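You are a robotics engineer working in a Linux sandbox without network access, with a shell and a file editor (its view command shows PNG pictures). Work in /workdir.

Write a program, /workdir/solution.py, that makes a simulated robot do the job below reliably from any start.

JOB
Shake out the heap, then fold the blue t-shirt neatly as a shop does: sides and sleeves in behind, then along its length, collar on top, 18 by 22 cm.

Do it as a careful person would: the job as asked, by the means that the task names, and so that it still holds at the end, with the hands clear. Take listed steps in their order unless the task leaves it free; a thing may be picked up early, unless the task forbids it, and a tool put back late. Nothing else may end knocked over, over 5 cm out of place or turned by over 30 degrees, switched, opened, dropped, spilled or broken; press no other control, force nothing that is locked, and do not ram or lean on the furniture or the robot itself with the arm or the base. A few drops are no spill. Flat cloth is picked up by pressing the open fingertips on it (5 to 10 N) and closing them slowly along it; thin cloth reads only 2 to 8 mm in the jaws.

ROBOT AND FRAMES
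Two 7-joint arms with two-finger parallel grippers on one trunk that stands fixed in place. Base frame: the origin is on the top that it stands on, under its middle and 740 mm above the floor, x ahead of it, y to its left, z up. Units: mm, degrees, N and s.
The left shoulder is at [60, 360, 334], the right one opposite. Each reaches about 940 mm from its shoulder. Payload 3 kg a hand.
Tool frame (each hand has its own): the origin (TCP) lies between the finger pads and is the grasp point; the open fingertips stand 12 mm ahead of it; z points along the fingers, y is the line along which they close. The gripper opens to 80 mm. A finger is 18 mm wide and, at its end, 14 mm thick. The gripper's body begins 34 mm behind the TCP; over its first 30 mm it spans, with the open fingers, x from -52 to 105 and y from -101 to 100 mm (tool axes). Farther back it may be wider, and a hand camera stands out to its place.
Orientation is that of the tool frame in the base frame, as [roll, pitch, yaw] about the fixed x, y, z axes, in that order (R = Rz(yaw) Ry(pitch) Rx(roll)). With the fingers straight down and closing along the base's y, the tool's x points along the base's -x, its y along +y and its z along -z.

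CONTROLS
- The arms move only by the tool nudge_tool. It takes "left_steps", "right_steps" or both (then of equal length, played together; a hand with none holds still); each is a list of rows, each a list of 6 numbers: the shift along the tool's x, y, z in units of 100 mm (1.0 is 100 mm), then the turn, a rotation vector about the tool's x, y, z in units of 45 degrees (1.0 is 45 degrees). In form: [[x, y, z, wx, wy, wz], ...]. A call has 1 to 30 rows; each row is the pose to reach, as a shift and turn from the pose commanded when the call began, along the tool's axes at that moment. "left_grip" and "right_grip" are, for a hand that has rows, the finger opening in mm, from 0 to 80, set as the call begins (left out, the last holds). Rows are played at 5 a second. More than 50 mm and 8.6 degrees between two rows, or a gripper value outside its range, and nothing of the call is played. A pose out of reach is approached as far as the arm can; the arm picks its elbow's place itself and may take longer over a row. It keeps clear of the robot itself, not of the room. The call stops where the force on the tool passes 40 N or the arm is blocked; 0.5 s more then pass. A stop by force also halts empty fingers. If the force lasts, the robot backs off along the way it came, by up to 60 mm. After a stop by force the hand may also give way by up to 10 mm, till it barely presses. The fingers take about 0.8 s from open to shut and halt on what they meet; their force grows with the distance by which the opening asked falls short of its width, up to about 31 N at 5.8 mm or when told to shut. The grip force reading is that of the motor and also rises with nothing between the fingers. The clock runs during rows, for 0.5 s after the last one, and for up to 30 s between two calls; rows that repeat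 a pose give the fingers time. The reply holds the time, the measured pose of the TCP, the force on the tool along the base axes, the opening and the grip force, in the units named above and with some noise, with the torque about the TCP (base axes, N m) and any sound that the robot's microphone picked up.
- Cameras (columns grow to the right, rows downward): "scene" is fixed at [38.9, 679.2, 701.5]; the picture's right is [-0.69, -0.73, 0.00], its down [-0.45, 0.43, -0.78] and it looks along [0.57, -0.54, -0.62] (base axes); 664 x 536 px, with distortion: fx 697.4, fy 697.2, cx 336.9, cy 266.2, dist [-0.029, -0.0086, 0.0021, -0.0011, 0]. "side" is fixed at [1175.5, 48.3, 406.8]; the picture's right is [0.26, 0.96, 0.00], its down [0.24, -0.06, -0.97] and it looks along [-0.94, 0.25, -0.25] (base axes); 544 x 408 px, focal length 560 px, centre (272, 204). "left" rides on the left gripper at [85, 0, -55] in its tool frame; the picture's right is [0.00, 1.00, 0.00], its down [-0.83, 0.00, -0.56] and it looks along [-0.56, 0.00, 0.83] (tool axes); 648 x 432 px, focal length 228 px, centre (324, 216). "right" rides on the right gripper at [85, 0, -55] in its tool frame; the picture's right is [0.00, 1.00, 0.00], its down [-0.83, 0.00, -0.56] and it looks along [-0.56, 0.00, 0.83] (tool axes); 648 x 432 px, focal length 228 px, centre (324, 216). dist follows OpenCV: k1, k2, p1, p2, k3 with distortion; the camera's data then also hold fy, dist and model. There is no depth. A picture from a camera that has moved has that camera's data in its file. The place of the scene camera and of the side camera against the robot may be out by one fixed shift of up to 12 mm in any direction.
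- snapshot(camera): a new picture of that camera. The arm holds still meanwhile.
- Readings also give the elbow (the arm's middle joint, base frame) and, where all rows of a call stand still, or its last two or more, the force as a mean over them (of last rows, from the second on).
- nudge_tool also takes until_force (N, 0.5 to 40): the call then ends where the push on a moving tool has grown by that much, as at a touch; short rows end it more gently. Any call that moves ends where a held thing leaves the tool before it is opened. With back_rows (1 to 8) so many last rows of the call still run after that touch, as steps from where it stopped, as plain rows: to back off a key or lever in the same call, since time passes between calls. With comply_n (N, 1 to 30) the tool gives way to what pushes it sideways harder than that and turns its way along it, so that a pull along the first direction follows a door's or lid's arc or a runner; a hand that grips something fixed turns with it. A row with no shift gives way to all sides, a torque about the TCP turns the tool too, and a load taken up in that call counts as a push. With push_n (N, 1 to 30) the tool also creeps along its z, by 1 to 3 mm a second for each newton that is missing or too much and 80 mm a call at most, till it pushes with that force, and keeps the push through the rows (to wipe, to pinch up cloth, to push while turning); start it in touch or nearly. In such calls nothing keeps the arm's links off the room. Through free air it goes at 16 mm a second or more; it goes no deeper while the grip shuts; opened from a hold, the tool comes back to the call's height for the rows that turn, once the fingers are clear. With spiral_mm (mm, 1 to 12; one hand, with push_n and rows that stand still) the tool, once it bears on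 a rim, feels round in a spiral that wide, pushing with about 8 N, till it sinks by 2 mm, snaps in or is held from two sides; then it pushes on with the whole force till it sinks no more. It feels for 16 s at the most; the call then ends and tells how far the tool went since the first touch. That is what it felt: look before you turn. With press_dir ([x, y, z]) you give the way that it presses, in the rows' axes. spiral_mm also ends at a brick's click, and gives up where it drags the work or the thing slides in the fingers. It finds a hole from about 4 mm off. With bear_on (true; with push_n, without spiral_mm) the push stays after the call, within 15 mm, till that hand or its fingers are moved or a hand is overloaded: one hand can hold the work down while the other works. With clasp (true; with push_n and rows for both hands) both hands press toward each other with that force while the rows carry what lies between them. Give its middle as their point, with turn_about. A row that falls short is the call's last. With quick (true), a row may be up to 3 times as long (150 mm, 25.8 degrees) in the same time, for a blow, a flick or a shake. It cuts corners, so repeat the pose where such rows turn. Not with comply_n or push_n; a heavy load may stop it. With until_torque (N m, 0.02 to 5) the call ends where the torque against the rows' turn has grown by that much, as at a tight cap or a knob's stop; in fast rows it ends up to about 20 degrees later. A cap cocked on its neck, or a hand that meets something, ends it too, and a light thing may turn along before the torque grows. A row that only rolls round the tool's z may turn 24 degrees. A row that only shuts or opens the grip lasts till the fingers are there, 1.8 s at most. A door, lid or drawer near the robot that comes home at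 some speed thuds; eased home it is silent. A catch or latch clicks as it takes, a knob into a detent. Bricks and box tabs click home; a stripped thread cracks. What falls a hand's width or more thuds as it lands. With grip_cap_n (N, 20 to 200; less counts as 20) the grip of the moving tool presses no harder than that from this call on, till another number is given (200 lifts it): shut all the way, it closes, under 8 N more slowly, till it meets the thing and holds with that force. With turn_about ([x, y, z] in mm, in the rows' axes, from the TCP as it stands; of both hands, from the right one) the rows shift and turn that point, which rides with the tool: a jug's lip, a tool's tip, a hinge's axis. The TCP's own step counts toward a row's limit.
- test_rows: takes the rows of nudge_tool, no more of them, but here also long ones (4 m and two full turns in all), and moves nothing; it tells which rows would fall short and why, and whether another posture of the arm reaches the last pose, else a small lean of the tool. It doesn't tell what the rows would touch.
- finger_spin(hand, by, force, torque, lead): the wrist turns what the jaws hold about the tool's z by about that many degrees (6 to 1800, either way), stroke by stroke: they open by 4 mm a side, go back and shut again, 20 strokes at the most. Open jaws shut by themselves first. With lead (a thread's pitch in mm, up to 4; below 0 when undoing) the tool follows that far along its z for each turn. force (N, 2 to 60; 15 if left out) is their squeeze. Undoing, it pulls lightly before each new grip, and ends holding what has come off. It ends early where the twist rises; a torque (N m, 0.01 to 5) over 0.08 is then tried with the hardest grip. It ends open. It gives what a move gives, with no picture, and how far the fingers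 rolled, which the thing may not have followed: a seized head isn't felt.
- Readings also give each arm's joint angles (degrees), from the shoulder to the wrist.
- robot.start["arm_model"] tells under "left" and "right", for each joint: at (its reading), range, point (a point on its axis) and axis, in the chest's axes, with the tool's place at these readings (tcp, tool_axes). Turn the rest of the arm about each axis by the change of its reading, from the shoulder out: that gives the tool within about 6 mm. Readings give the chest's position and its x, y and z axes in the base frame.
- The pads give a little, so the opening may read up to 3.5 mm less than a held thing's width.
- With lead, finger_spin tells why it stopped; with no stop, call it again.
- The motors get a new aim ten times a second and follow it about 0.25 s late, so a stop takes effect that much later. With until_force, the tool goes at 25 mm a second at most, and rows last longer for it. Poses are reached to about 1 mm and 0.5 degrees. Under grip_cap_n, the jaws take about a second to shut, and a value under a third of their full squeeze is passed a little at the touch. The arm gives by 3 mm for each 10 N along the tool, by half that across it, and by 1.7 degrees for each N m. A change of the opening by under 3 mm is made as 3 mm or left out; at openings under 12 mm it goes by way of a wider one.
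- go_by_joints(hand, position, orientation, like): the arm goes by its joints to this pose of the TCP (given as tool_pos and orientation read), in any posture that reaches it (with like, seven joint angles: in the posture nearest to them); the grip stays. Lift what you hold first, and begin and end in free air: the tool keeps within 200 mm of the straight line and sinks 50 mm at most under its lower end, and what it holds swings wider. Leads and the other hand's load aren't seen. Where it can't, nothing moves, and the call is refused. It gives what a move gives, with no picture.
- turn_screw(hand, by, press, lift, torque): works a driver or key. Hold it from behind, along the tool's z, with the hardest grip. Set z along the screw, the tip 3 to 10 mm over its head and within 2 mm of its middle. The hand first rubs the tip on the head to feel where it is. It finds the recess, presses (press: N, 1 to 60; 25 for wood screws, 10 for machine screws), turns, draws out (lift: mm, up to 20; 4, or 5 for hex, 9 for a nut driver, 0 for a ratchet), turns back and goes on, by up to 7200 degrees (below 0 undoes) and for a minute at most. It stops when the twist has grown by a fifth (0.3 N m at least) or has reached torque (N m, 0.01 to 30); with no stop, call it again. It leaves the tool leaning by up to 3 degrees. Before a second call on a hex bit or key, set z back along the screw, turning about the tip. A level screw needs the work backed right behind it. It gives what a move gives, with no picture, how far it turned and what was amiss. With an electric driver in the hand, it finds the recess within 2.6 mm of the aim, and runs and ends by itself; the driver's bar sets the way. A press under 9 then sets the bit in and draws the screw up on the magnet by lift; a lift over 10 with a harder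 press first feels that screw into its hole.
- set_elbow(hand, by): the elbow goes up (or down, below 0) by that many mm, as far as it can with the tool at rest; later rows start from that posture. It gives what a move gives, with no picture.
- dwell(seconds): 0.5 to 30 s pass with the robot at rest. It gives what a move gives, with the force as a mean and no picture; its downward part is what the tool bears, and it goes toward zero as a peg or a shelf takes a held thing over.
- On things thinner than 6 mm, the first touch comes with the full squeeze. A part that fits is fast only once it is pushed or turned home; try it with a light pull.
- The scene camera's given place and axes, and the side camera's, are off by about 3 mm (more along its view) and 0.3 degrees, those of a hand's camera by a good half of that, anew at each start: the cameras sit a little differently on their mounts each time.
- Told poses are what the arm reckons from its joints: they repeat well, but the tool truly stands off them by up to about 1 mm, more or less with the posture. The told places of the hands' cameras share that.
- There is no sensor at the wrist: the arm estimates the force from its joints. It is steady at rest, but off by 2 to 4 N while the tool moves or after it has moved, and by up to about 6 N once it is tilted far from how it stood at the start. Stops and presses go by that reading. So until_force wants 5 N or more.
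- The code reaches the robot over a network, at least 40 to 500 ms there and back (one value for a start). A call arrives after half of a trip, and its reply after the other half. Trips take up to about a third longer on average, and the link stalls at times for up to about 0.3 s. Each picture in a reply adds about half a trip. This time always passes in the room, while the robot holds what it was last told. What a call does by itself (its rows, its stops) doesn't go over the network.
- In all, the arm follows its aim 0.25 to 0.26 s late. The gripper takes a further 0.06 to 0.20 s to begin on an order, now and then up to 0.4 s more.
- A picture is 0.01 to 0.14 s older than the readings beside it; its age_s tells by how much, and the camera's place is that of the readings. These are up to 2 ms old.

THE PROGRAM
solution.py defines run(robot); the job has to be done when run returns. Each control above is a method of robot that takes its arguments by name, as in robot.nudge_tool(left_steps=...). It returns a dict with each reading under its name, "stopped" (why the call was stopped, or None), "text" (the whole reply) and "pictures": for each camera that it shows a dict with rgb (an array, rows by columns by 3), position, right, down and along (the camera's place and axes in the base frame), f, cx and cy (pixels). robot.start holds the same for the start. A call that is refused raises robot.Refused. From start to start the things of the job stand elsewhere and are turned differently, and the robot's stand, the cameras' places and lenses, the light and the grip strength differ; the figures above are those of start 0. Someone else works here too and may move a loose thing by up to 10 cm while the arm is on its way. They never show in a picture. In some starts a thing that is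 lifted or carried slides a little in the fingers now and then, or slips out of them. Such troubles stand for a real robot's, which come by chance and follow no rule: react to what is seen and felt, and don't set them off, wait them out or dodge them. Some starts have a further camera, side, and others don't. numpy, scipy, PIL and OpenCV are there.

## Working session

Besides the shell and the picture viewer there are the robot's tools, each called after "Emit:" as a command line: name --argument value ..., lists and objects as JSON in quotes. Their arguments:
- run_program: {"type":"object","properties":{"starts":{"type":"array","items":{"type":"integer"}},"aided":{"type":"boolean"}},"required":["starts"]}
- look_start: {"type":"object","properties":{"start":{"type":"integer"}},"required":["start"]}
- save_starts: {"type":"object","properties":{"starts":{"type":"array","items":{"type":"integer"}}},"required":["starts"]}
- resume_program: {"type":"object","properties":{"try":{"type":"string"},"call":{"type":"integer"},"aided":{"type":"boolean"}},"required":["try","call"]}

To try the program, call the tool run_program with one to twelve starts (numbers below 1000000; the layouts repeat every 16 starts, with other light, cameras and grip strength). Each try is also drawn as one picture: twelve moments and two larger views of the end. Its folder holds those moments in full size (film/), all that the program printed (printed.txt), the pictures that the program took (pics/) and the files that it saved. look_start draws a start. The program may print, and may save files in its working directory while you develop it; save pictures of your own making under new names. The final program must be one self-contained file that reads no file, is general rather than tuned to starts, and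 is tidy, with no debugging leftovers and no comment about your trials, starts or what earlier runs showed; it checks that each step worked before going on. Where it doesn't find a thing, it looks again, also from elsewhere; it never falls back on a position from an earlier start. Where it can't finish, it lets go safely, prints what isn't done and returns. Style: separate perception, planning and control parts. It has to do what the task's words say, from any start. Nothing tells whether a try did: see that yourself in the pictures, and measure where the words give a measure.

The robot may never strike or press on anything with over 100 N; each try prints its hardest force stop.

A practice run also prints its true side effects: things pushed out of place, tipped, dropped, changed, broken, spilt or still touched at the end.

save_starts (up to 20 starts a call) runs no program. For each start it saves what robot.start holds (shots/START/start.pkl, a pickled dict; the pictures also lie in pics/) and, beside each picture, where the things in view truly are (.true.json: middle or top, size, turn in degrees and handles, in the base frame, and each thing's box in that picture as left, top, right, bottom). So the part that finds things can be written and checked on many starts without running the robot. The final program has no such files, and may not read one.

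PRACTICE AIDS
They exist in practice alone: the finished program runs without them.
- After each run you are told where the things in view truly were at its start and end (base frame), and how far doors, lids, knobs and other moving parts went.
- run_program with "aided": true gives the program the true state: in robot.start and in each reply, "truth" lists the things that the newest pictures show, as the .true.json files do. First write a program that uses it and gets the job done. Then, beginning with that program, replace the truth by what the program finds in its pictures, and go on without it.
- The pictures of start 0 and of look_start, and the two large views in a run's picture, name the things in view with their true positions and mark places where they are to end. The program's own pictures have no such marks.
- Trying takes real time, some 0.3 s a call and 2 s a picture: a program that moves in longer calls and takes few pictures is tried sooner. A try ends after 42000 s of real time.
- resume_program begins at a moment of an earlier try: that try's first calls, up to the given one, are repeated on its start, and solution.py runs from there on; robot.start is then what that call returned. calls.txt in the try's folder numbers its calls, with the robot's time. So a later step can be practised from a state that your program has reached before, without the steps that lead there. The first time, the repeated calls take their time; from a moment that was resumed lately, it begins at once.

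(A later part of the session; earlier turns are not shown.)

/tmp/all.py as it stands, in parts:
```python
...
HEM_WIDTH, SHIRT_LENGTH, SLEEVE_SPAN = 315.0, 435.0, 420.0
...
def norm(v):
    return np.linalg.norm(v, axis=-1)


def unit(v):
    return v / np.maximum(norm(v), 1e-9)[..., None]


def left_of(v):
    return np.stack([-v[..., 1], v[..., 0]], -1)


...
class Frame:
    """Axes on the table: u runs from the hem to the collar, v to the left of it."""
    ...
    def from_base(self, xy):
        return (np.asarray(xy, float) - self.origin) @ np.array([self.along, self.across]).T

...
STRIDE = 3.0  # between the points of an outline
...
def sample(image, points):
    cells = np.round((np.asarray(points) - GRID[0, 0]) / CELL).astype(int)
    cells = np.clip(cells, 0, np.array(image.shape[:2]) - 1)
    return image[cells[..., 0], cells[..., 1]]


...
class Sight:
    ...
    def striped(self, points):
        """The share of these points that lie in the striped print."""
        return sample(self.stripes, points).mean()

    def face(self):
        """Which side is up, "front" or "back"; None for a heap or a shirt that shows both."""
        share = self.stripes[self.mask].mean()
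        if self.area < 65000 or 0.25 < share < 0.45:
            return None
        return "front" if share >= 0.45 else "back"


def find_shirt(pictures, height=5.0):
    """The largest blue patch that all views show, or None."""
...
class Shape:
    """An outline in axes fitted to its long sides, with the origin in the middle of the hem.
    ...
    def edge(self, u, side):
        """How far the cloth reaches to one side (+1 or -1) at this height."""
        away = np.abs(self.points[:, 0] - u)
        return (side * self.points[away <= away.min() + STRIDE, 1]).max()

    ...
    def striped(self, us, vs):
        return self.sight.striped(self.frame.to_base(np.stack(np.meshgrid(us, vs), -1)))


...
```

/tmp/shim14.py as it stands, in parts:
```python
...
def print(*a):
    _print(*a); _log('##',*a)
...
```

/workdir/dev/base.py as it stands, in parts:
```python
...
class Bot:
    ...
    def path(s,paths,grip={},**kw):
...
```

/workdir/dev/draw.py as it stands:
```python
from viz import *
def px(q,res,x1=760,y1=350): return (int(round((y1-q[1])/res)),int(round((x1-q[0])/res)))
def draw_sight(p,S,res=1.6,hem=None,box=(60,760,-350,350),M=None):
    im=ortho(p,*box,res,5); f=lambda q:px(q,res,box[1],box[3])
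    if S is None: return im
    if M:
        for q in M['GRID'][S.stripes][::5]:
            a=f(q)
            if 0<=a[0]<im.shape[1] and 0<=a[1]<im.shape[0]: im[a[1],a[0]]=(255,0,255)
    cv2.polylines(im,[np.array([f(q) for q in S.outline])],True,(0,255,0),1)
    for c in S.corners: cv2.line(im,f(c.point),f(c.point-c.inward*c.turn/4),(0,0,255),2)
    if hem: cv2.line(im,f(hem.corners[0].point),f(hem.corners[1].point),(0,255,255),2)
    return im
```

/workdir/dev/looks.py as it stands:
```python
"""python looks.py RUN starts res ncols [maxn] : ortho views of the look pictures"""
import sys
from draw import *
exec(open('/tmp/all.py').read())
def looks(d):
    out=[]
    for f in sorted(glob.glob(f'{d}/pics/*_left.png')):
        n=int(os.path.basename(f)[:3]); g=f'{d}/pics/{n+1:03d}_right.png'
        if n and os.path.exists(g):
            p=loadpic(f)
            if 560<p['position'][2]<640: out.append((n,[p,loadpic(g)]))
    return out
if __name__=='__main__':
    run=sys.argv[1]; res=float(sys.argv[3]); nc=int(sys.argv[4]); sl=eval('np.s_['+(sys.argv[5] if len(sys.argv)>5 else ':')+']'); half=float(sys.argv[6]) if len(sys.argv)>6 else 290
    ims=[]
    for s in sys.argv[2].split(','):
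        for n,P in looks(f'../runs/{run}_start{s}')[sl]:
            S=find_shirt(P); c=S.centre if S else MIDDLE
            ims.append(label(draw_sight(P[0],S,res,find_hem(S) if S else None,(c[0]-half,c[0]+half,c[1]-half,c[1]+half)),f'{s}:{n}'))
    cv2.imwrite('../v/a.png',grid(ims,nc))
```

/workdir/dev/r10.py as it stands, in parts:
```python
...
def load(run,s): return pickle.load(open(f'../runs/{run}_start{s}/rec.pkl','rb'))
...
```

```bash
cd /workdir/dev; python - <<'E'
import pickle,re
for s,ids in ((98,(101,107,108,109)),(106,(159,162,163))):
    R=pickle.load(open(f'../runs/014_start{s}/rec.pkl','rb'))
    for i in ids:
        n,k,r=R[i-1]; t=r['text']; t=t[:t.find('truth')] if 'truth' in t else t
        print(s,i,n,re.sub(r'(left|right)_(ft_\w+|finger_gap|gripper_force|orientation): [^\n]*\n','',t)[:620].replace('\n',' | ')); print()
E
grep -c "" /dev/null; cd ../runs; grep -l "fell short" 01[34]*/printed.txt; python - <<'E'
import pickle,glob,re,collections
for d in sorted(glob.glob('/workdir/runs/014_*')):
    R=pickle.load(open(d+'/rec.pkl','rb')); o=[]
    for i,(n,k,r) in enumerate(R):
        if n=='nudge_tool':
            m=re.findall(r'[^\n]*short[^\n]*',r['text'])
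            if m: o.append((i+1,m[0][:90]))
    print(d[-3:],len(o),o[:3])
E
```

```text
98 101 test_rows every row is in reach

98 107 nudge_tool clock: 158.1 | left_tool_pos: [174.6, 49.4, 17.3] | left_joint angles: [-4.3, 36.0, 55.5, 156.8, -110.7, 32.3, 118.9] | left_elbow: [288.0, 308.9, 562.0] | right_tool_pos: [259.0, -45.7, 18.5] | right_joint angles: [0.3, 30.9, 50.1, 156.2, 41.6, 1.2, 52.5] | right_elbow: [267.1, -296.1, 577.8] | left joints allow a turn about the tool's z of: [360.0, -30.0] | right joints allow a turn about the tool's z of: [90.0, -350.0] | chest position: [-0.1, -0.1, 334.0] | chest axes: [[1.0, 0.0, 0.0001], [0.0, 1.0, 0.0], [-0.0001, 0.0, 1.0]]

98 108 nudge_tool clock: 160.9 | left_tool_pos: [190.9, 86.0, 103.7] | left_joint angles: [-34.2, 59.7, 90.7, 161.2, -80.4, 77.1, 76.4] | left_elbow: [332.1, 444.9, 493.9] | left hand out of reach, approached as far as the arm can: row 5 (row 5: the arm would meet the robot's body; short by 12.0 mm and 4.0 degrees) | right_tool_pos: [304.9, -26.3, 102.9] | right_joint angles: [-10.2, 12.8, 57.7, 152.0, 44.4, 25.0, 54.4] | right_elbow: [183.0, -311.0, 631.9] | left joints allow a turn about the tool's z of: [280.0, -10.0] | right joints allow a turn about the tool's z of: [70.0, -340.0] | chest position: [-0.1, -0.1, 334.0] | chest axes: [[1.0, 0.0, -0.

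98 109 nudge_tool clock: 161.8 | left_tool_pos: [190.7, 85.6, 103.6] | left_joint angles: [-34.1, 59.7, 90.7, 161.2, -80.4, 77.1, 76.4] | left_elbow: [332.0, 444.1, 494.1] | left hand out of reach, approached as far as the arm can: row 1 (row 1: the arm would meet the robot's body; short by 18.0 mm and 5.0 degrees) | right_tool_pos: [314.7, -19.0, 104.7] | right_joint angles: [-10.3, 14.6, 56.5, 149.9, 43.1, 26.3, 54.0] | right_elbow: [194.1, -314.1, 628.0] | left joints allow a turn about the tool's z of: [280.0, -10.0] | right joints allow a turn about the tool's z of: [70.0, -340.0] | chest position: [-0.1, -0.1, 334.0] | chest axes: [[1.0, 0.0, 0.0

106 159 test_rows every row is in reach

106 162 nudge_tool clock: 250.5 | left_tool_pos: [235.4, -247.7, 34.3] | left_joint angles: [-88.7, -42.5, 162.3, 106.2, 21.2, 34.4, -78.2] | left_elbow: [78.8, 88.3, 514.1] | left hand out of reach, approached as far as the arm can: row 13 (row 13: the arm would meet the other arm; short by 11.0 mm and 0.0 degrees) | right_tool_pos: [351.0, -429.7, 429.7] | right_joint angles: [-24.3, -48.5, 7.7, 145.6, 5.9, 82.9, -19.9] | right_elbow: [-102.0, -275.1, 604.9] | left joints allow a turn about the tool's z of: [130.0, 0.0] | chest position: [0.1, -0.0, 333.9] | chest axes: [[1.0, 0.0, 0.0], [0.0, 1.0, 0.0], [0.0, 0.0, 1.0]] | stops so far: 1, the hardest

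106 163 nudge_tool clock: 251.3 | left_tool_pos: [235.5, -247.7, 34.4] | left_joint angles: [-88.7, -42.4, 162.3, 106.3, 21.2, 34.4, -78.3] | left_elbow: [78.8, 88.3, 514.1] | left hand out of reach, approached as far as the arm can: row 1 (row 1: the arm would meet the other arm; short by 11.0 mm and 0.0 degrees) | right_tool_pos: [351.0, -429.7, 429.7] | right_joint angles: [-24.3, -48.5, 7.7, 145.6, 5.8, 82.9, -19.9] | right_elbow: [-102.0, -275.1, 604.9] | left joints allow a turn about the tool's z of: [130.0, 0.0] | chest position: [0.1, -0.0, 333.9] | chest axes: [[1.0, 0.0, 0.0], [0.0, 1.0, 0.0], [0.0, 0.0, 1.0]] | stops so far: 1, the hardest a

0
013_start81/printed.txt
014_start106/printed.txt
014_start98/printed.txt
101 1 [(131, 'left hand out of reach, approached as far as the arm can: row 20 (row 20: the arm would me')]
102 0 []
103 0 []
104 7 [(28, 'left hand out of reach, approached as far as the arm can: row 13 (row 13: the arm would me'), (29, 'left hand out of reach, approached as far as the arm can: row 1 (row 1: the arm would meet'), (32, 'left hand out of reach, approached as far as the arm can: row 1 (row 1: the arm would meet')]
105 0 []
106 6 [(162, 'left hand out of reach, approached as far as the arm can: row 13 (row 13: the arm would me'), (163, 'left hand out of reach, approached as far as the arm can: row 1 (row 1: the arm would meet'), (164, 'left hand out of reach, approached as far as the arm can: row 1 (row 1: the arm would meet')]
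108 0 []
109 0 []
111 0 []
t96 0 []
t98 6 [(108, 'left hand out of reach, approached as far as the arm can: row 5 (row 5: the arm would meet'), (109, 'left hand out of reach, approached as far as the arm can: row 1 (row 1: the arm would meet'), (110, 'left hand out of reach, approached as far as the arm can: row 1 (row 1: the arm would meet')]
t99 0 []
```

```bash
cd /workdir/dev; cat lastfold.py | head -40; python lastfold.py 014_start96 014_start109 014_start99 014_start103 014_start111 014_start101 2>&1 | cut -c1-200
```

```text
import sys,re,ast,numpy as np
for d in sys.argv[1:]:
    L=open(f'../runs/{d}/log.txt').read().split('## Folding the collar end over')
    prev=[l for l in L[0].splitlines() if '|' in l][-1]
    m=re.search(r'\| (\[\[.*\]\]) (\[.*?\]) (\S+) (\S+)',prev); c=np.array(ast.literal_eval(m.group(1)),float); n=np.array(ast.literal_eval(m.group(2)),float)
    o=c[:2].mean(0)[:2]; a=n[:2]-o; a/=np.linalg.norm(a); b=np.array([-a[1],a[0]]); H=np.degrees(np.arctan2(a[1],a[0]))
    print('==',d,'hem',o,'heading %d'%H)
    for l in L[1].splitlines():
        if l.startswith('##'): print('   ',l[:90]); continue
        m=re.search(r'^(\d+) t\S+ w\d+ (.*?) L(\[.*?\]) F(\[.*?\]) g(\S+) R(\[.*?\]) F(\[.*?\]) g(\S+) (.*?)\| (\[\[.*\]\]) (\[.*?\])',l)
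        if not m: continue
        P=[np.array(ast.literal_eval(m.group(k))) for k in (3,6)]
        if P[0][2]>140: continue
        f=lambda p:'(%d,%d,%d)'%((p[:2]-o)@a,(p[:2]-o)@b,p[2])
        g=lambda p:f(p)+' y%d t%d r%d'%((p[3]-H+180)%360-180,p[4],p[5])
        c=np.array(ast.literal_eval(m.group(10))); n=np.array(ast.literal_eval(m.group(11)))
        print('  ',m.group(1),re.sub(r'r\w*=\S+','',m.group(2)).replace('  ',' '),g(P[0]),'g'+m.group(5),g(P[1]),'g'+m.group(8),m.group(9)[:40],'| tips',f(c[2]),f(c[3]),'neck',f(n))
== 014_start96 hem [ 241.  -151.5] heading 39
   115 l=5 lg  (405,68,27) y-89 t0 r0 g40.1 (405,-67,27) y89 t12 r0 g39.4    | tips (290,-13,7) (300,-22,32) neck (422,0,3)
   116 l=4 push_n=8.0 (405,68,17) y-89 t0 r0 g40.1 (405,-66,18) y89 t12 r0 g39.4    | tips (290,-14,7) (301,-23,32) neck (422,0,2)
   117 l=1 push_n=8.0 lg  (405,68,16) y-90 t0 r0 g4.1 (405,-65,18) y89 t12 r0 g3.4    | tips (305,-15,7) (316,-26,31) neck (419,3,2)
   118 l=20  (35,88,40) y-90 t0 r0 g3.7 (32,-84,38) y90 t12 r18 g3.4    | tips (98,-22,31) (129,-48,16) neck (37,1,27)
   119 l=1 lg  (35,89,40) y-90 t0 r0 g16.0 (32,-84,38) y90 t12 r18 g16.3    | tips (97,-22,31) (127,-49,16) neck (14,-24,30)
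   120 l=7 lg  (-44,92,41) y-90 t0 r0 g32.0 (-43,-89,42) y89 t12 r18 g32.3    | tips (97,-22,31) (127,-49,16) neck (-11,-26,2)
    ## The folded shirt measures 193 by 223 mm
    ## Smoothing the collar
   129 l=3 (111,1,60) y179 t0 r0 g70.0 (-92,-284,430) y-39 t0 r0 g70.4    | tips (97,-22,31) (127,-49,16) neck (-11,-26,2)
   130 l=15 (-49,1,32) y179 t0 r0 g70.0 (-92,-284,430) y-39 t0 r0 g70.4    | tips (97,-22,30) (127,-49,16) neck (-11,-26,2)
    ## The folded shirt measures 194 by 220 mm
    ## The shirt is folded
== 014_start109 hem [ 401.5 -304.5] heading 108
   94 l=5 lg  (379,79,27) y-86 t12 r0 g40.0 (388,-62,27) y-86 t-24 r0 g40.0    | tips (300,52,11) (289,-33,23) neck (398,0,2)
   95 l=4 push_n=8.0 (380,78,21) y-86 t12 r0 g40.0 (388,-61,23) y-86 t-24 r0 g40.0    | tips (300,52,11) (289,-33,23) neck (398,0,2)
   96 l=1 push_n=8.0 lg  (379,78,19) y-86 t12 r0 g1.6 (389,-60,20) y-86 t-24 r0 g1.8    | tips (307,52,11) (298,-35,22) neck (406,3,2)
   97 l=20  (16,80,40) y-87 t0 r-18 g1.6 (26,-92,38) y-86 t-24 r0 g1.8    | tips (112,59,13) (112,-39,20) neck (34,-5,30)
   98 l=1 lg  (16,80,39) y-87 t0 r-18 g15.7 (26,-92,38) y-86 t-24 r0 g15.8    | tips (112,59,13) (112,-37,20) neck (31,8,41)
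   99 l=7 lg  (-63,75,42) y-86 t0 r-18 g31.7 (-53,-100,41) y-86 t-24 r0 g31.8    | tips (112,60,12) (112,-37,20) neck (0,1,12)
    ## The folded shirt measures 190 by 215 mm
    ## Smoothing the collar
    ## The folded shirt measures 191 by 215 mm
    ## The shirt is folded
== 014_start99 hem [490.5 191. ] heading -107
   99 l=5 lg  (396,-69,27) y88 t12 r0 g40.3 (401,72,28) y-91 t12 r0 g40.3    | tips (339,37,22) (295,-2,26) neck (412,0,2)
   100 l=4 push_n=8.0 (395,-68,18) y88 t12 r0 g40.3 (400,70,21) y-91 t12 r0 g40.3    | tips (339,37,22) (295,-2,26) neck (412,0,2)
   101 l=1 push_n=8.0 lg  (395,-67,18) y88 t12 r0 g2.2 (401,69,20) y-91 t12 r0 g1.8    | tips (346,37,20) (307,-10,28) neck (414,0,5)
   102 l=20  (26,-80,41) y88 t0 r0 g2.2 (30,88,40) y-90 t0 r-18 g1.8    | tips (99,24,10) (128,-15,5) neck (35,2,26)
   103 l=1 lg  (27,-81,41) y88 t0 r0 g15.8 (30,88,38) y-90 t1 r-18 g15.8    | tips (95,20,9) (127,-16,5) neck (14,-28,38)
   104 l=7 lg  (-53,-79,42) y88 t0 r0 g32.0 (-46,99,43) y-91 t-1 r-18 g31.7    | tips (95,20,9) (127,-16,5) neck (1,-25,33)
    ## The folded shirt measures 179 by 215 mm
    ## Smoothing the collar
    ## The folded shirt measures 181 by 212 mm
    ## The shirt is folded
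== 014_start103 hem [232.5 230. ] heading -41
   105 l=5 lg  (403,73,27) y89 t-24 r0 g39.7 (400,-74,27) y88 t12 r0 g40.3    | tips (311,51,16) (323,-10,22) neck (418,0,2)
   106 l=4 push_n=8.0 (404,69,19) y89 t-24 r0 g39.8 (400,-74,22) y88 t12 r0 g40.3    | tips (311,51,16) (324,-11,22) neck (419,0,2)
   107 l=1 push_n=8.0 lg  (405,68,18) y89 t-24 r0 g6.1 (401,-72,18) y88 t12 r0 g1.8    | tips (327,50,17) (335,-10,22) neck (426,0,5)
   108 l=21  (37,98,36) y88 t-36 r0 g4.8 (35,-77,39) y88 t12 r18 g1.8    | tips (73,56,9) (80,4,5) neck (44,15,28)
   109 l=1 lg  (37,98,36) y88 t-36 r0 g15.8 (34,-77,39) y88 t12 r18 g15.8    | tips (74,57,10) (80,5,5) neck (47,28,37)
   110 l=7 lg  (-40,101,42) y88 t-36 r0 g31.8 (-43,-74,42) y88 t12 r18 g31.8    | tips (74,58,12) (80,5,5) neck (-15,27,2)
    ## The folded shirt measures 179 by 223 mm
    ## Smoothing the collar
    ## The folded shirt measures 178 by 225 mm
    ## The shirt is folded
== 014_start111 hem [475.  287.5] heading -112
   91 l=5 lg  (404,65,27) y87 t-24 r0 g39.8 (399,-78,26) y87 t12 r0 g40.0    | tips (299,-17,19) (312,-61,21) neck (417,0,2)
   92 l=4 push_n=8.0 (404,61,18) y87 t-24 r0 g39.8 (398,-77,20) y87 t12 r0 g40.0    | tips (299,-17,19) (313,-62,21) neck (417,0,2)
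   93 l=1 push_n=8.0 lg  (404,60,19) y87 t-23 r0 g3.9 (398,-75,16) y87 t12 r0 g0.0    | tips (311,-15,19) (324,-59,22) neck (420,7,3)
   94   (404,60,19) y87 t-24 r0 g3.9 (391,-77,24) y87 t12 r0 g40.0    | tips (311,-16,19) (325,-61,22) neck (424,10,2)
   95  push_n=8.0 (404,60,19) y87 t-23 r0 g3.9 (391,-75,17) y87 t12 r0 g39.8    | tips (312,-15,19) (325,-61,21) neck (424,10,2)
   96  push_n=8.0  (404,60,19) y87 t-23 r0 g3.9 (390,-74,17) y87 t12 r0 g3.6    | tips (323,-20,19) (342,-65,19) neck (415,6,5)
   97 l=22  (35,84,38) y87 t-25 r0 g3.6 (27,-87,39) y87 t12 r18 g3.4    | tips (67,-18,20) (51,-84,10) neck (41,15,21)
   98 l=1 lg  (35,84,38) y87 t-25 r0 g15.7 (27,-87,39) y87 t12 r18 g16.5    | tips (69,-20,22) (51,-85,10) neck (40,0,34)
   99 l=7 lg  (-44,93,41) y87 t-24 r0 g31.6 (-53,-87,41) y87 t12 r18 g32.5    | tips (68,-20,22) (52,-86,12) neck (-33,-1,2)
    ## The folded shirt measures 184 by 234 mm
    ## Smoothing the collar
   109 l=3 (105,-3,60) y177 t0 r0 g69.7 (711,158,430) y112 t0 r0 g70.3    | tips (68,-20,22) (52,-86,12) neck (-33,-1,2)
   110 l=15 (-53,3,32) y177 t0 r0 g69.7 (710,158,430) y112 t0 r0 g70.3    | tips (68,-20,22) (52,-86,12) neck (-33,-1,2)
    ## The folded shirt measures 183 by 235 mm
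    ## The shirt is folded
== 014_start101 hem [490.  202.5] heading -110
   128 l=5 lg  (387,-107,27) y85 t12 r0 g40.3 (402,60,26) y85 t-12 r0 g40.1    | tips (355,59,17) (310,-7,9) neck (420,0,2)
   129 l=4 push_n=8.0 (388,-105,18) y85 t12 r0 g40.3 (401,58,17) y85 t-12 r1 g40.1    | tips (355,60,16) (310,-7,9) neck (420,0,2)
   130 l=1 push_n=8.0 lg  (388,-105,17) y85 t12 r0 g2.4 (400,58,17) y85 t-12 r0 g6.2    | tips (367,59,17) (319,-10,10) neck (421,2,3)
   131 l=21  (39,-81,65) y85 t12 r0 g2.4 (55,91,61) y85 t-4 r0 g4.3    | tips (92,98,12) (64,6,11) neck (66,33,47)
   132 l=1  (30,-82,42) y85 t12 r0 g2.4 (46,92,42) y85 t0 r0 g4.3    | tips (91,98,11) (62,7,12) neck (57,34,29)
   133 l=1 lg  (30,-82,42) y85 t12 r0 g16.6 (46,92,42) y85 t0 r0 g16.3    | tips (88,92,11) (63,7,13) neck (56,33,30)
   134 l=7 lg  (7,-81,42) y85 t12 r0 g32.4 (23,95,42) y85 t0 r0 g32.2 STOP stopped in row 4 (left hand): the a | tips (88,92,12) (63,7,13) neck (49,38,30)
   135 l=5 lg  (7,-80,42) y85 t12 r0 g32.4 (22,95,42) y85 t0 r0 g32.2 STOP stopped in row 2 (left hand): the a | tips (87,93,12) (63,7,12) neck (49,38,31)
   136 l=5 lg  (7,-80,42) y85 t12 r0 g32.4 (22,95,42) y85 t0 r0 g32.2 STOP stopped in row 1 (left hand): the a | tips (87,93,12) (63,7,12) neck (48,37,31)
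   137 l=5 lg  (7,-80,42) y85 t12 r0 g32.4 (22,95,42) y85 t0 r0 g32.2 STOP stopped in row 1 (left hand): the a | tips (87,93,12) (63,7,12) neck (48,37,31)
   138 l=5 lg  (7,-80,42) y85 t12 r0 g32.4 (22,95,41) y85 t0 r0 g32.2 STOP stopped in row 1 (left hand): the a | tips (87,93,12) (63,7,12) neck (48,37,31)
   139 l=5 lg  (7,-80,42) y85 t12 r0 g32.4 (22,95,41) y85 t0 r0 g32.2 STOP stopped in row 1 (left hand): the a | tips (87,93,12) (63,7,12) neck (48,37,31)
    ## The folded shirt measures 193 by 204 mm
    ## Smoothing the collar
    ## The folded shirt measures 190 by 222 mm
    ## The shirt is folded
```

```bash
cd /workdir/dev; cat strips.py; N=6 python strips.py 014 96:-3 109:-3 99:-3 102:-3 104:-3 106:-2 98:-3 101:-3 103:-3 105:-3 108:-3 111:-3
```

```text
"""python strips.py RUN start:pic ... : outline in shirt axes"""
import sys
from looks import *
ims=[]
import os; res=float(os.environ.get("RES",1.25)); W=int(os.environ.get("W",230))
for a in sys.argv[2:]:
    s,n=a.split(':'); L=dict(looks(f'../runs/{sys.argv[1]}_start{s}')); ks=sorted(L); n=int(n); n=ks[n] if n<0 else n; P=L[n]
    S=find_shirt(P,5); d=S.outline-S.centre; ax=np.linalg.svd(d,full_matrices=False)[2][0]
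    if S.area>110000:
        h=find_hem(S); ax=h.frame.along if h else ax
    else:
        def plain(ax):
            sh=Shape(S,ax); return sh.striped(np.arange(30,110,4),np.arange(-80,81,4))-sh.striped(np.arange(sh.length-110,sh.length-30,4),np.arange(-80,81,4))
        if plain(ax)<plain(-ax): ax=-ax
    sh=Shape(S,ax)
    U,V=np.meshgrid(np.arange(470,-25,-res),np.arange(W,-W,-res),indexing='ij')
    q=sh.frame.to_base(np.stack([U,V],-1)); u,v=project(P[0],np.dstack([q,np.full(U.shape,5.)]))
    im=cv2.remap(P[0]['rgb'],u.astype('f4'),v.astype('f4'),cv2.INTER_LINEAR)[:,:,::-1].copy()
    for vv in (-90,90): cv2.line(im,(int((W-vv)/res),0),(int((W-vv)/res),im.shape[0]),(0,0,255),1)
    for uu in (0,435): cv2.line(im,(0,int((470-uu)/res)),(im.shape[1],int((470-uu)/res)),(0,0,255),1)
    cv2.polylines(im,[np.round(np.stack([(W-sh.points[:,1])/res,(470-sh.points[:,0])/res],-1)).astype(np.int32)],True,(0,255,0),1)
    ims.append(label(im,f'{s}:{n}'))
cv2.imwrite('../v/a.png',grid(ims,int(os.environ.get("N",4))))
```

View /workdir/v/a.png

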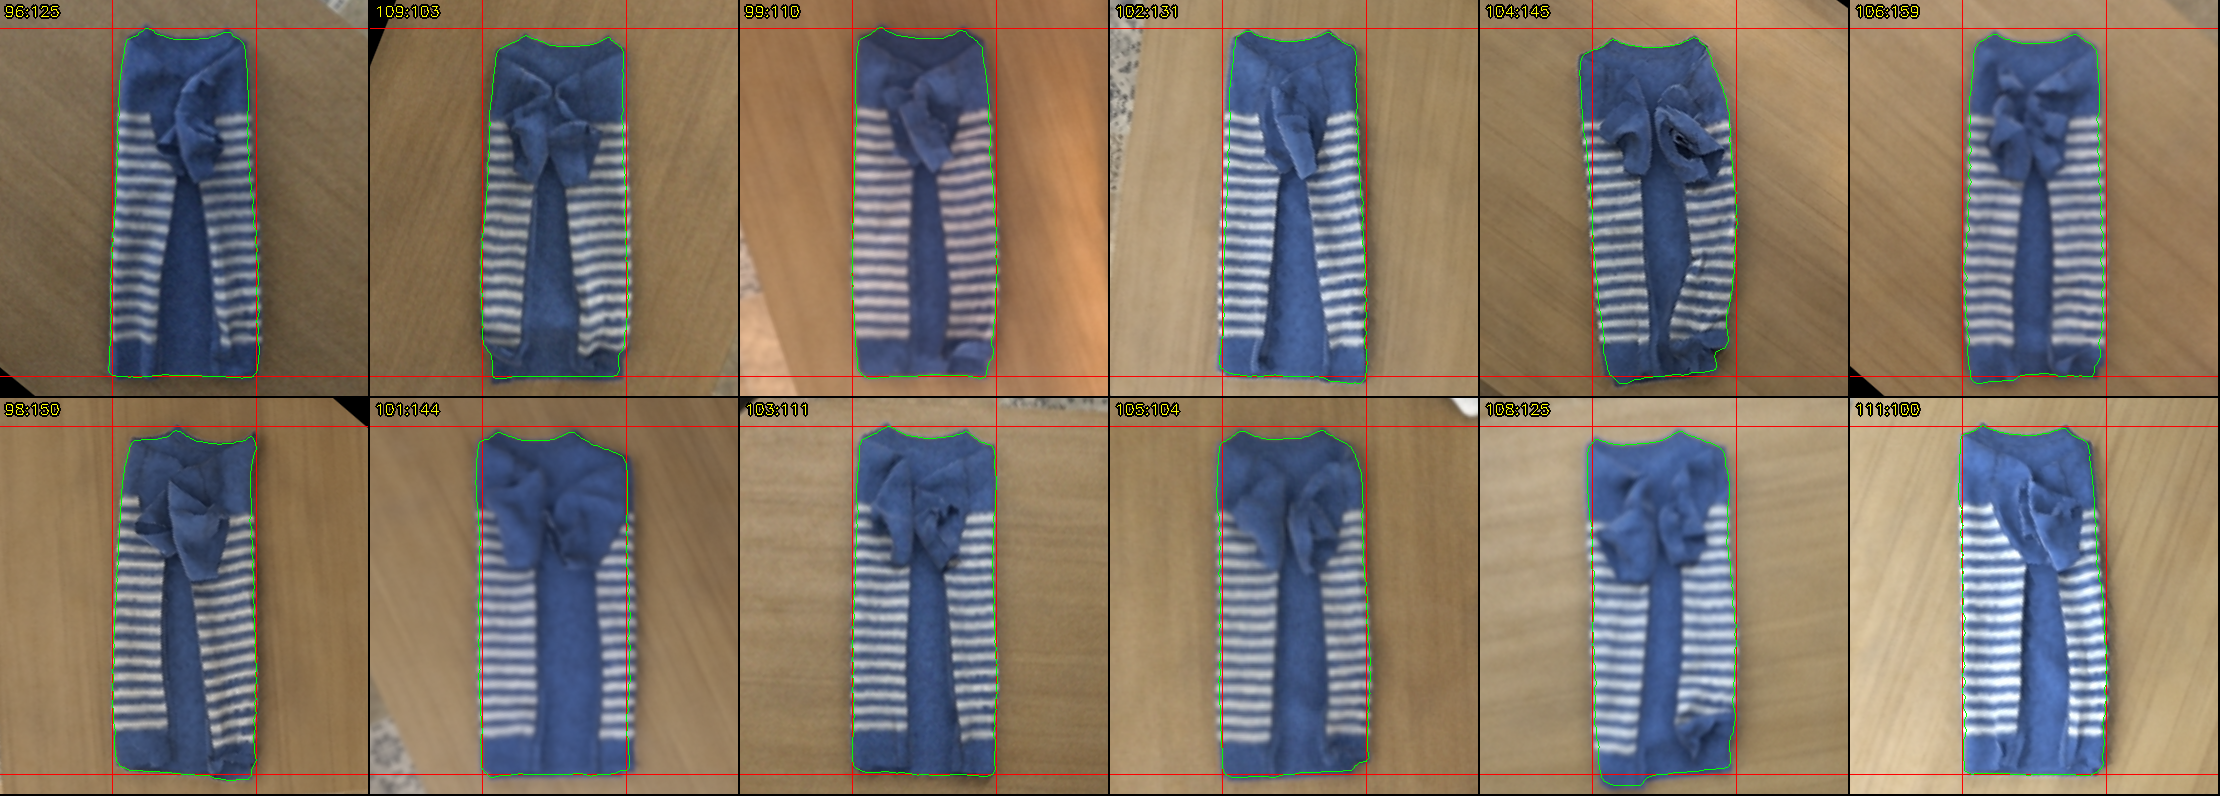

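```bash
cd /workdir/dev; cat > widths.py <<'E'
"""python widths.py RUN start:pic ..."""
import sys
from looks import *
T=[]
for a in sys.argv[2:]:
    s,n=a.split(':'); L=dict(looks(f'../runs/{sys.argv[1]}_start{s}')); ks=sorted(L); P=L[ks[int(n)]]
    S=find_shirt(P,5); d=S.outline-S.centre; ax=np.linalg.svd(d,full_matrices=False)[2][0]
    def plain(ax):
        sh=Shape(S,ax); return sh.striped(np.arange(30,110,4),np.arange(-80,81,4))-sh.striped(np.arange(sh.length-110,sh.length-30,4),np.arange(-80,81,4))
    if plain(ax)<plain(-ax): ax=-ax
    sh=Shape(S,ax); w=[sh.edge(u,1)+sh.edge(u,-1) for u in (30,100,170,240,310,380)]+[sh.length]; T.append(w)
    print(s,np.round(w).astype(int))
print('mean',np.round(np.mean(T,0)),'sd',np.round(np.std(T,0)))
E
python widths.py 014 96:-3 109:-3 99:-3 102:-3 104:-3 106:-2 98:-3 101:-3 103:-3 105:-3 108:-3 111:-3; grep -h "STOP.*blocked" ../runs/014_start101/log.txt | head -2 | cut -c1-330; python - <<'E'
import pickle,re
R=pickle.load(open('../runs/014_start101/rec.pkl','rb'))
for i in (131,134):
    t=R[i-1][2]['text']; print(re.findall(r'[^\n]*(?:short|elbow|angles|blocked)[^\n]*',t))
E
```

```text
96 [187 185 179 170 163 159 435]
109 [169 183 180 173 167 161 426]
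99 [171 179 179 174 169 163 436]
102 [184 179 173 167 161 156 431]
104 [144 165 179 180 183 172 423]
106 [166 174 172 163 162 157 428]
98 [175 178 178 171 165 159 429]
101 [184 188 187 188 187 190 428]
103 [178 180 178 173 172 172 435]
105 [183 188 186 183 179 180 430]
108 [164 175 179 174 170 175 429]
111 [174 179 177 174 167 166 436]
mean [173. 180. 179. 174. 170. 167. 431.] sd [11.  6.  4.  6.  8. 10.  4.]
134 t220.3 w78740 l=7 r=7 lgrip=32 rgrip=32 L[411,223,42,-25,12,0] F[0,1,-1] g32.4 R[572,148,42,-25,0,0] F[1,1,-1] g32.2 STOP stopped in row 4 (left hand): the arm was blocked (arm near the other arm); the commanded pose is now the measured one  | [[447,211,11],[507,179,9],[547,88,12],[475,140,13]] [509,143,30] 0.26 49.0
135 t221.4 w78762 l=5 r=5 lgrip=32 rgrip=32 L[412,223,42,-25,12,0] F[1,1,0] g32.4 R[572,149,42,-25,0,0] F[1,0,-2] g32.2 STOP stopped in row 2 (left hand): the arm was blocked (arm near the other arm); the commanded pose is now the measured one  | [[447,211,11],[507,179,9],[548,88,12],[475,140,12]] [509,143,31] 0.26 49.0
['left_joint angles: [-122.4, -14.7, 164.2, 154.0, 87.2, 0.6, -70.0]', 'left_elbow: [163.0, 238.8, 619.0]', 'left hand out of reach, approached as far as the arm can: row 20 (row 20: the arm would meet the other arm; short by 5.0 mm and 0.0 degrees)', 'right_joint angles: [-2.0, 71.1, 62.0, 86.2, -62.4, 64.7, 97.7]', 'right_elbow: [374.1, -297.9, 400.0]']
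['left_joint angles: [-70.7, -50.1, 113.6, 153.5, 104.8, 39.7, -72.0]', 'left_elbow: [43.9, 85.9, 511.0]', 'right_joint angles: [5.6, 73.4, 58.3, 77.7, -64.7, 64.3, 98.0]', 'right_elbow: [367.0, -259.1, 382.1]', 'stopped in row 4 (left hand): the arm was blocked (arm near the other arm); the commanded pose is now the measured one']
```

```bash
cd /workdir/dev; cat looks.py | head -50; for s in 104 106 108; do echo == $s; grep -E "^##|push_n=8.0 .*grip=0|grip=32 |quick" ../runs/014_start$s/log.txt | cut -c1-200 | sed 's/ w[0-9]* / /; s/F\[[^]]*\]//g' | awk '/Folding a side/{exit} {print}'; done
```

```text
"""python looks.py RUN starts res ncols [maxn] : ortho views of the look pictures"""
import sys
from draw import *
exec(open('/tmp/all.py').read())
def looks(d):
    out=[]
    for f in sorted(glob.glob(f'{d}/pics/*_left.png')):
        n=int(os.path.basename(f)[:3]); g=f'{d}/pics/{n+1:03d}_right.png'
        if n and os.path.exists(g):
            p=loadpic(f)
            if 560<p['position'][2]<640: out.append((n,[p,loadpic(g)]))
    return out
if __name__=='__main__':
    run=sys.argv[1]; res=float(sys.argv[3]); nc=int(sys.argv[4]); sl=eval('np.s_['+(sys.argv[5] if len(sys.argv)>5 else ':')+']'); half=float(sys.argv[6]) if len(sys.argv)>6 else 290
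    ims=[]
    for s in sys.argv[2].split(','):
        for n,P in looks(f'../runs/{run}_start{s}')[sl]:
            S=find_shirt(P); c=S.centre if S else MIDDLE
            ims.append(label(draw_sight(P[0],S,res,find_hem(S) if S else None,(c[0]-half,c[0]+half,c[1]-half,c[1]+half)),f'{s}:{n}'))
    cv2.imwrite('../v/a.png',grid(ims,nc))
== 104
## Shaking the shirt out by two corners
35 t32.4 l=1 r=1 push_n=8.0 lgrip=0 rgrip=0 L[131,41,16,-46,-24,0]  g3.4 R[282,-120,15,100,0,0]  g3.6   | [[136,-53,1],[206,-30,1],[281,-115,1],[147,31,9]] [300,-35,5] 0.2 86
38 t43.8 l=8 r=8 quick=True L[146,65,380,-47,-24,0]  g3.2 R[465,-267,380,134,-12,0]  g3.4   | [[198,8,57],[403,-217,55],[463,-266,365],[161,55,373]] [316,-96,253] 0.18 379.0
40 t48.1 l=1 r=1 lgrip=32 rgrip=32 L[342,256,26,-46,-24,0]  g32.2 R[663,-75,26,134,-12,0]  g32.4   | [[190,14,2],[396,-211,7],[655,-85,3],[358,251,13]] [439,26,2] 0.68 34.0
## Shaking the shirt out by two corners
54 t66.5 l=1 r=1 push_n=8.0 lgrip=0 rgrip=0 L[352,254,15,-67,-12,1]  g2.8 R[659,-82,16,143,0,0]  g3.2   | [[190,14,2],[396,-211,7],[657,-81,4],[353,250,13]] [439,26,2] 0.67 34.
57 t72.8 l=8 r=8 quick=True L[184,150,380,-1,0,0]  g2.8 R[642,141,380,179,-24,0]  g3.2   | [[242,138,75],[554,125,60],[646,141,368],[189,150,378]] [416,149,265] 0.17 388.0
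59 t77.6 l=1 r=1 lgrip=32 rgrip=32 L[179,-126,26,-1,0,0]  g31.8 R[637,-135,28,179,0,0]  g32.2   | [[265,107,4],[561,117,2],[634,-135,6],[184,-126,17]] [415,-28,6] 0.63 34.0
## Shaking the shirt out by its hem
82 t98.3 l=1 r=1 push_n=8.0 lgrip=0 rgrip=0 L[259,95,16,-88,0,1]  g3.2 R[544,104,15,92,0,0]  g2.8   | [[266,113,3],[544,112,3],[633,-139,4],[183,-127,17]] [414,-27,6] 0.63 33
85 t105.9 l=8 r=8 quick=True L[158,-50,490,-136,0,0]  g3.2 R[352,-249,491,44,0,0]  g2.8   | [[173,-39,467],[357,-244,480],[358,-281,179],[148,-6,222]] [213,-150,111] 0.2 498.
87 t111.0 l=1 r=1 lgrip=32 rgrip=32 L[460,242,26,-136,0,0]  g32.0 R[655,40,26,44,0,0]  g31.6   | [[476,251,3],[669,48,4],[467,-182,1],[271,105,14]] [258,-98,2] 0.88 37.0
== 106
## Drawing a corner within reach of both hands
15 t26.3 l=1 push_n=8.0 lgrip=0 L[562,382,15,100,0,0]  g3.1 R[351,-430,430,0,0,0]  g39.9   | [[566,476,1],[496,456,1],[424,548,1],[561,389,10]] [402,467,5] 0.21 110.0
17 t29.5 l=1 lgrip=32 L[570,233,27,100,-12,0]  g32.2 R[351,-430,430,0,0,0]  g39.9   | [[569,478,2],[510,440,2],[414,484,1],[576,234,18]] [425,379,6] 0.28 87.0
## Shaking the shirt out by two corners
30 t47.2 l=1 r=1 push_n=8.0 lgrip=0 rgrip=0 L[412,476,16,-53,0,0]  g3.1 R[575,236,15,109,12,0]  g3.8   | [[569,478,2],[510,440,2],[410,479,2],[575,238,11]] [425,379,6] 0.28 88.0
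33 t59.1 l=8 r=8 quick=True L[146,64,381,-46,0,0]  g3.1 R[465,-266,381,134,0,0]  g3.8   | [[413,-206,63],[209,12,68],[143,68,367],[465,-265,377]] [293,-118,275] 0.18 384.0
35 t63.8 l=1 r=1 lgrip=32 rgrip=32 L[344,254,26,-46,-24,0]  g31.8 R[663,-74,27,134,0,0]  g31.8   | [[414,-197,2],[219,30,7],[336,253,1],[667,-73,15]] [440,29,6] 0.66 32.0
## Shaking the shirt out by two corners
48 t81.4 l=1 r=1 push_n=8.0 lgrip=0 rgrip=0 L[350,257,14,-65,-12,0]  g3.1 R[417,-192,14,74,0,0]  g4.5 STOP stopped in row 1 (left hand): the force on the tool passed its limi
51 t88.2 l=8 r=8 quick=True L[635,153,381,-114,0,0]  g3.1 R[452,-268,380,66,0,0]  g4.5   | [[450,-268,367],[508,-76,159],[637,159,370],[516,-173,86]] [615,-30,230] 0.18 391.0
53 t92.8 l=1 r=1 lgrip=32 rgrip=32 L[383,263,26,-114,0,0]  g31.8 R[200,-159,26,67,-24,0]  g31.5   | [[191,-161,10],[410,-47,2],[373,265,7],[491,-168,6]] [460,46,32] 0.54 45.0
## Shaking the shirt out by two corners
67 t113.4 l=1 r=1 push_n=8.0 lgrip=0 rgrip=0 L[376,261,14,-60,-12,0]  g3.8 R[486,-166,14,109,0,0]  g3.8   | [[188,-162,5],[409,-47,2],[370,269,5],[488,-172,2]] [453,36,29] 0
70 t121.0 l=8 r=8 quick=True L[270,232,380,-91,0,0]  g3.8 R[261,-228,379,89,0,0]  g3.8   | [[250,-153,52],[272,152,57],[270,240,370],[261,-234,367]] [322,5,300] 0.2 388.0
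72 t125.6 l=1 r=1 lgrip=32 rgrip=32 L[545,227,27,-91,0,0]  g31.8 R[537,-232,27,89,0,0]  g31.8   | [[260,-160,1],[286,147,10],[549,231,22],[545,-235,11]] [550,-14,2] 0.69 39.0
## Shaking the shirt out by its hem
91 t140.6 l=1 r=1 push_n=8.0 lgrip=0 rgrip=0 L[291,127,16,-6,-12,0]  g2.8 R[260,-146,18,-6,-24,0]  g3.1   | [[258,-147,1],[282,128,9],[551,230,13],[542,-235,12]] [551,-15,2] 0
94 t150.0 l=8 r=8 quick=True L[468,169,490,44,0,0]  g2.8 R[661,-30,490,44,12,0]  g3.1   | [[669,-25,474],[463,164,481],[442,175,176],[670,-41,192]] [601,78,115] 0.18 500.0
96 t155.5 l=1 r=1 lgrip=32 rgrip=32 L[164,-124,29,24,0,0]  g31.8 R[361,-324,27,44,-12,0]  g32.2   | [[359,-337,1],[145,-123,8],[354,79,1],[565,-138,1]] [556,35,2] 0.89 33.0
== 108
## Shaking the shirt out by two corners
16 t36.3 l=1 r=1 push_n=8.0 lgrip=0 rgrip=0 L[383,-33,16,-138,12,0]  g2.8 R[312,-242,17,73,-24,0]  g1.8   | [[393,-191,1],[341,-140,1],[384,-39,1],[318,-223,4]] [304,-54,5] 0.2
19 t48.5 l=8 r=8 quick=True L[632,157,380,-112,0,0]  g2.8 R[456,-267,379,67,0,0]  g1.8   | [[494,-186,48],[608,99,55],[621,171,354],[464,-242,352]] [542,-49,242] 0.19 377.0
21 t53.7 l=1 r=1 lgrip=32 rgrip=32 L[377,260,27,-112,0,0]  g31.8 R[202,-164,26,68,-24,0]  g31.8   | [[497,-181,7],[608,90,3],[398,262,1],[222,-160,6]] [397,8,3] 0.68 30.0
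## Shaking the shirt out by two corners
34 t74.3 l=1 r=1 push_n=8.0 lgrip=0 rgrip=0 L[386,260,16,-89,0,0]  g3.8 R[209,-160,17,34,-24,0]  g2.4 STOP stopped in row 1 (right hand): the force on the tool passed its limit
37 t81.7 l=8 r=8 quick=True L[470,265,380,-135,0,0]  g3.8 R[144,-60,380,45,0,0]  g2.4   | [[214,-13,65],[437,211,75],[471,266,363],[148,-45,353]] [313,100,257] 0.19 382.0
39 t87.2 l=1 r=1 lgrip=32 rgrip=32 L[664,70,27,-135,0,0]  g31.8 R[340,-255,27,45,-24,0]  g32.2   | [[220,-15,2],[447,201,5],[657,77,1],[334,-238,10]] [430,-13,6] 0.63 45.0
## Shaking the shirt out by its hem
59 t114.0 l=1 r=1 push_n=8.0 lgrip=0 rgrip=0 L[442,177,16,-48,0,0]  g2.4 R[236,-8,18,-48,-12,0]  g3.1   | [[231,-5,1],[431,190,5],[657,78,1],[334,-238,9]] [429,-13,6] 0.62 44.
62 t122.8 l=8 r=8 quick=True L[660,-14,490,-45,12,18]  g2.4 R[464,-208,490,-45,0,0]  g3.1   | [[463,-208,471],[653,-1,476],[677,20,177],[457,-225,201]] [572,-158,112] 0.18 502
64 t130.2 l=1 r=1 lgrip=32 rgrip=32 L[361,282,27,-45,-12,0]  g32.2 R[168,90,28,-25,0,0]  g31.8   | [[160,80,2],[350,300,13],[566,93,1],[339,-122,1]] [520,-115,2] 0.88 36.0
```

```bash
cd /workdir/dev; cat > necks.py <<'E'
"""python necks.py RUN starts...: the neck against the hem seen before the last fold"""
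import sys
from looks import *
for s in sys.argv[2:]:
    d=f'../runs/{sys.argv[1]}_start{s}'; Ls=looks(d); log=open(d+'/log.txt').read(); T=eval(log.split('END ')[-1])
    for n,P in Ls[::-1]:
        S=find_shirt(P,5); q=S.outline-S.centre; ax=np.linalg.svd(q,full_matrices=False)[2][0]
        if np.ptp(q@ax)>380: break
    if ax@(S.centre-np.array(T['centre'][:2]))<0: ax=-ax
    sh=Shape(S,ax); f=lambda p:np.round(np.r_[sh.frame.from_base(p[:2]),p[2]]).astype(int).tolist()
    C=np.array([f(np.array(c)) for c in T['corners']]); P2=sh.frame.from_base(find_shirt(Ls[-1][1],15).outline)
    print(s,'len',round(sh.length),'neck',f(np.array(T['neck'])),'hem',[f(np.array(c))[0] for c in T['own_corners'][:2]],'corners u',sorted(C[:,0].tolist()),'v',sorted(C[:,1].tolist()),'seen',P2.min(0).round(),P2.max(0).round())
E
python necks.py 014 96 99 102 104 106 109 98 101 103 105 108 111; python looks.py 014 106 1.6 4 0:4 330
```

```text
96 len 435 neck [-7, -28, 2] hem [7, 8] corners u [-18, 16, 194, 198] v [-100, -79, 76, 103] seen [-22. -98.] [199.  99.]
99 len 436 neck [-86, -20, 27] hem [-85, -82] corners u [-110, -74, 81, 120] v [-120, -67, 46, 85] seen [-106. -122.] [122.  85.]
102 len 431 neck [-10, 28, 8] hem [-2, 2] corners u [-19, -3, 186, 191] v [-92, -91, 82, 86] seen [-30. -92.] [194.  90.]
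104 len 423 neck [5, 6, 18] hem [5, -7] corners u [-4, 17, 182, 198] v [-101, -69, 76, 100] seen [-13. -98.] [196. 100.]
106 len 428 neck [-12, -11, 16] hem [-2, -10] corners u [-16, -3, 177, 194] v [-83, -72, 81, 90] seen [-21. -86.] [192.  96.]
109 len 426 neck [15, 11, 12] hem [-5, 7] corners u [-26, -12, 190, 198] v [-100, -86, 69, 91] seen [-22. -93.] [198.  95.]
98 len 429 neck [-31, -55, 4] hem [4, 20] corners u [-36, -33, 174, 181] v [-107, -89, 61, 86] seen [ -41. -105.] [184.  85.]
101 len 428 neck [-16, 30, 2] hem [12, 15] corners u [-17, -5, 188, 190] v [-96, -96, 99, 99] seen [-24. -99.] [197.  93.]
103 len 435 neck [-14, 15, 2] hem [13, 20] corners u [-15, -10, 190, 197] v [-92, -74, 85, 91] seen [-25. -88.] [199.  92.]
105 len 430 neck [-27, 13, 2] hem [28, 10] corners u [-24, -9, 189, 194] v [-88, -85, 86, 99] seen [-31. -96.] [198.  96.]
108 len 429 neck [-5, 21, 7] hem [43, -5] corners u [-8, -3, 190, 192] v [-101, -93, 82, 84] seen [ -14. -101.] [198.  82.]
111 len 436 neck [-24, -4, 2] hem [31, 37] corners u [-23, -15, 197, 198] v [-99, -85, 79, 88] seen [-31. -99.] [203.  84.]
```

View /workdir/v/a.png

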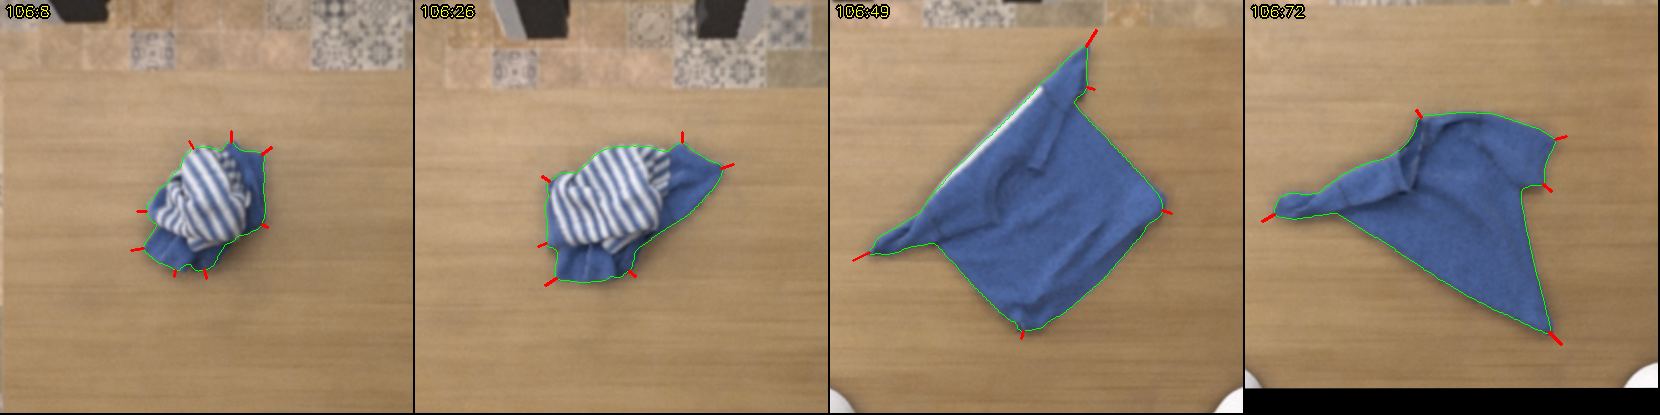

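```bash
cd /workdir/dev; cat hems.py; cat > /tmp/h.py <<'E'
import sys; sys.path.insert(0,'/workdir/dev')
from looks import *
P=dict(looks('../runs/014_start106'))[49]; sight=find_shirt(P)
print([(c.point.round().tolist(),round(c.turn)) for c in sight.corners],sight.face(),sight.area)
count=len(sight.outline)
for first in sight.corners:
  for second in sight.corners:
    width = norm(second.point - first.point); steps = (second.index - first.index) % count
    if not 0.78 * HEM_WIDTH < width < 1.11 * HEM_WIDTH or steps * STRIDE > 1.25 * width: continue
    edge = sight.outline[(first.index + np.arange(steps)) % count]
    frame = Frame((first.point + second.point) / 2, left_of(unit(second.point - first.point)))
    middle = edge[steps // 6:-steps // 6]; body = middle + frame.along * np.arange(50, 95, 4)[:, None, None]
    print(round(width),abs(width - HEM_WIDTH) / 22,np.ptp(frame.from_base(edge)[:, 0]) / 16,[max(72 - c.turn, c.turn - 115, 0) / 25 for c in (first, second)],4 * sight.striped(middle + 11 * frame.along),4 * (1 - sample(sight.mask, body).mean()))
E
python /tmp/h.py; python hems.py 014 | tail -60
```

```text
import sys
from looks import *
for d in sorted(sum([glob.glob(f'../runs/{r}_start*') for r in sys.argv[1:]],[])):
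    out=[]
    for n,P in looks(d):
        S=find_shirt(P)
        if S is None: continue
        h=find_hem(S)
        if h is None: out.append('-' if S.area>50000 or not out else '.'); continue
        sh=Shape(S,h.frame.along)
        if sh.edges(1).mean()+sh.edges(-1).mean()<270: break
        out.append(('UP' if h.face_up else 'dn')+'%d'%sh.length)
        if not flat_faults(sh): break
    print(d[8:],*out,flush=True)
[([413.0, -204.0], 59), ([611.0, -84.0], 46), ([676.0, -83.0], 119), ([345.0, 266.0], 114), ([220.0, 18.0], 51)] back 96252.0
290 1.153063468878553 3.8498042250287794 [np.float64(0.5258137866889023), np.float64(0.1565965541117896)] 0.0 0.0
278 1.704026369239177 3.833936784810461 [0.0, np.float64(0.8416298777019477)] 0.0 0.0724637681159419
294 0.9685695244146963 1.3142946044086175 [np.float64(0.8416298777019477), np.float64(0.5258137866889023)] 0.0 0.0
014_start101 - . dn277 dn426
014_start102 - . dn292 dn432
014_start103 - dn290 dn432
014_start104 - UP302 dn301 dn421
014_start105 - dn281 dn427
014_start106 - . - - dn324 dn418
014_start108 - UP303 dn281 dn422
014_start109 - dn282 - - - . .
014_start111 - dn302 dn432
014_start96 - dn297 dn429
014_start98 - dn287 dn434
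014_start99 - dn289 dn364 - - . .
```

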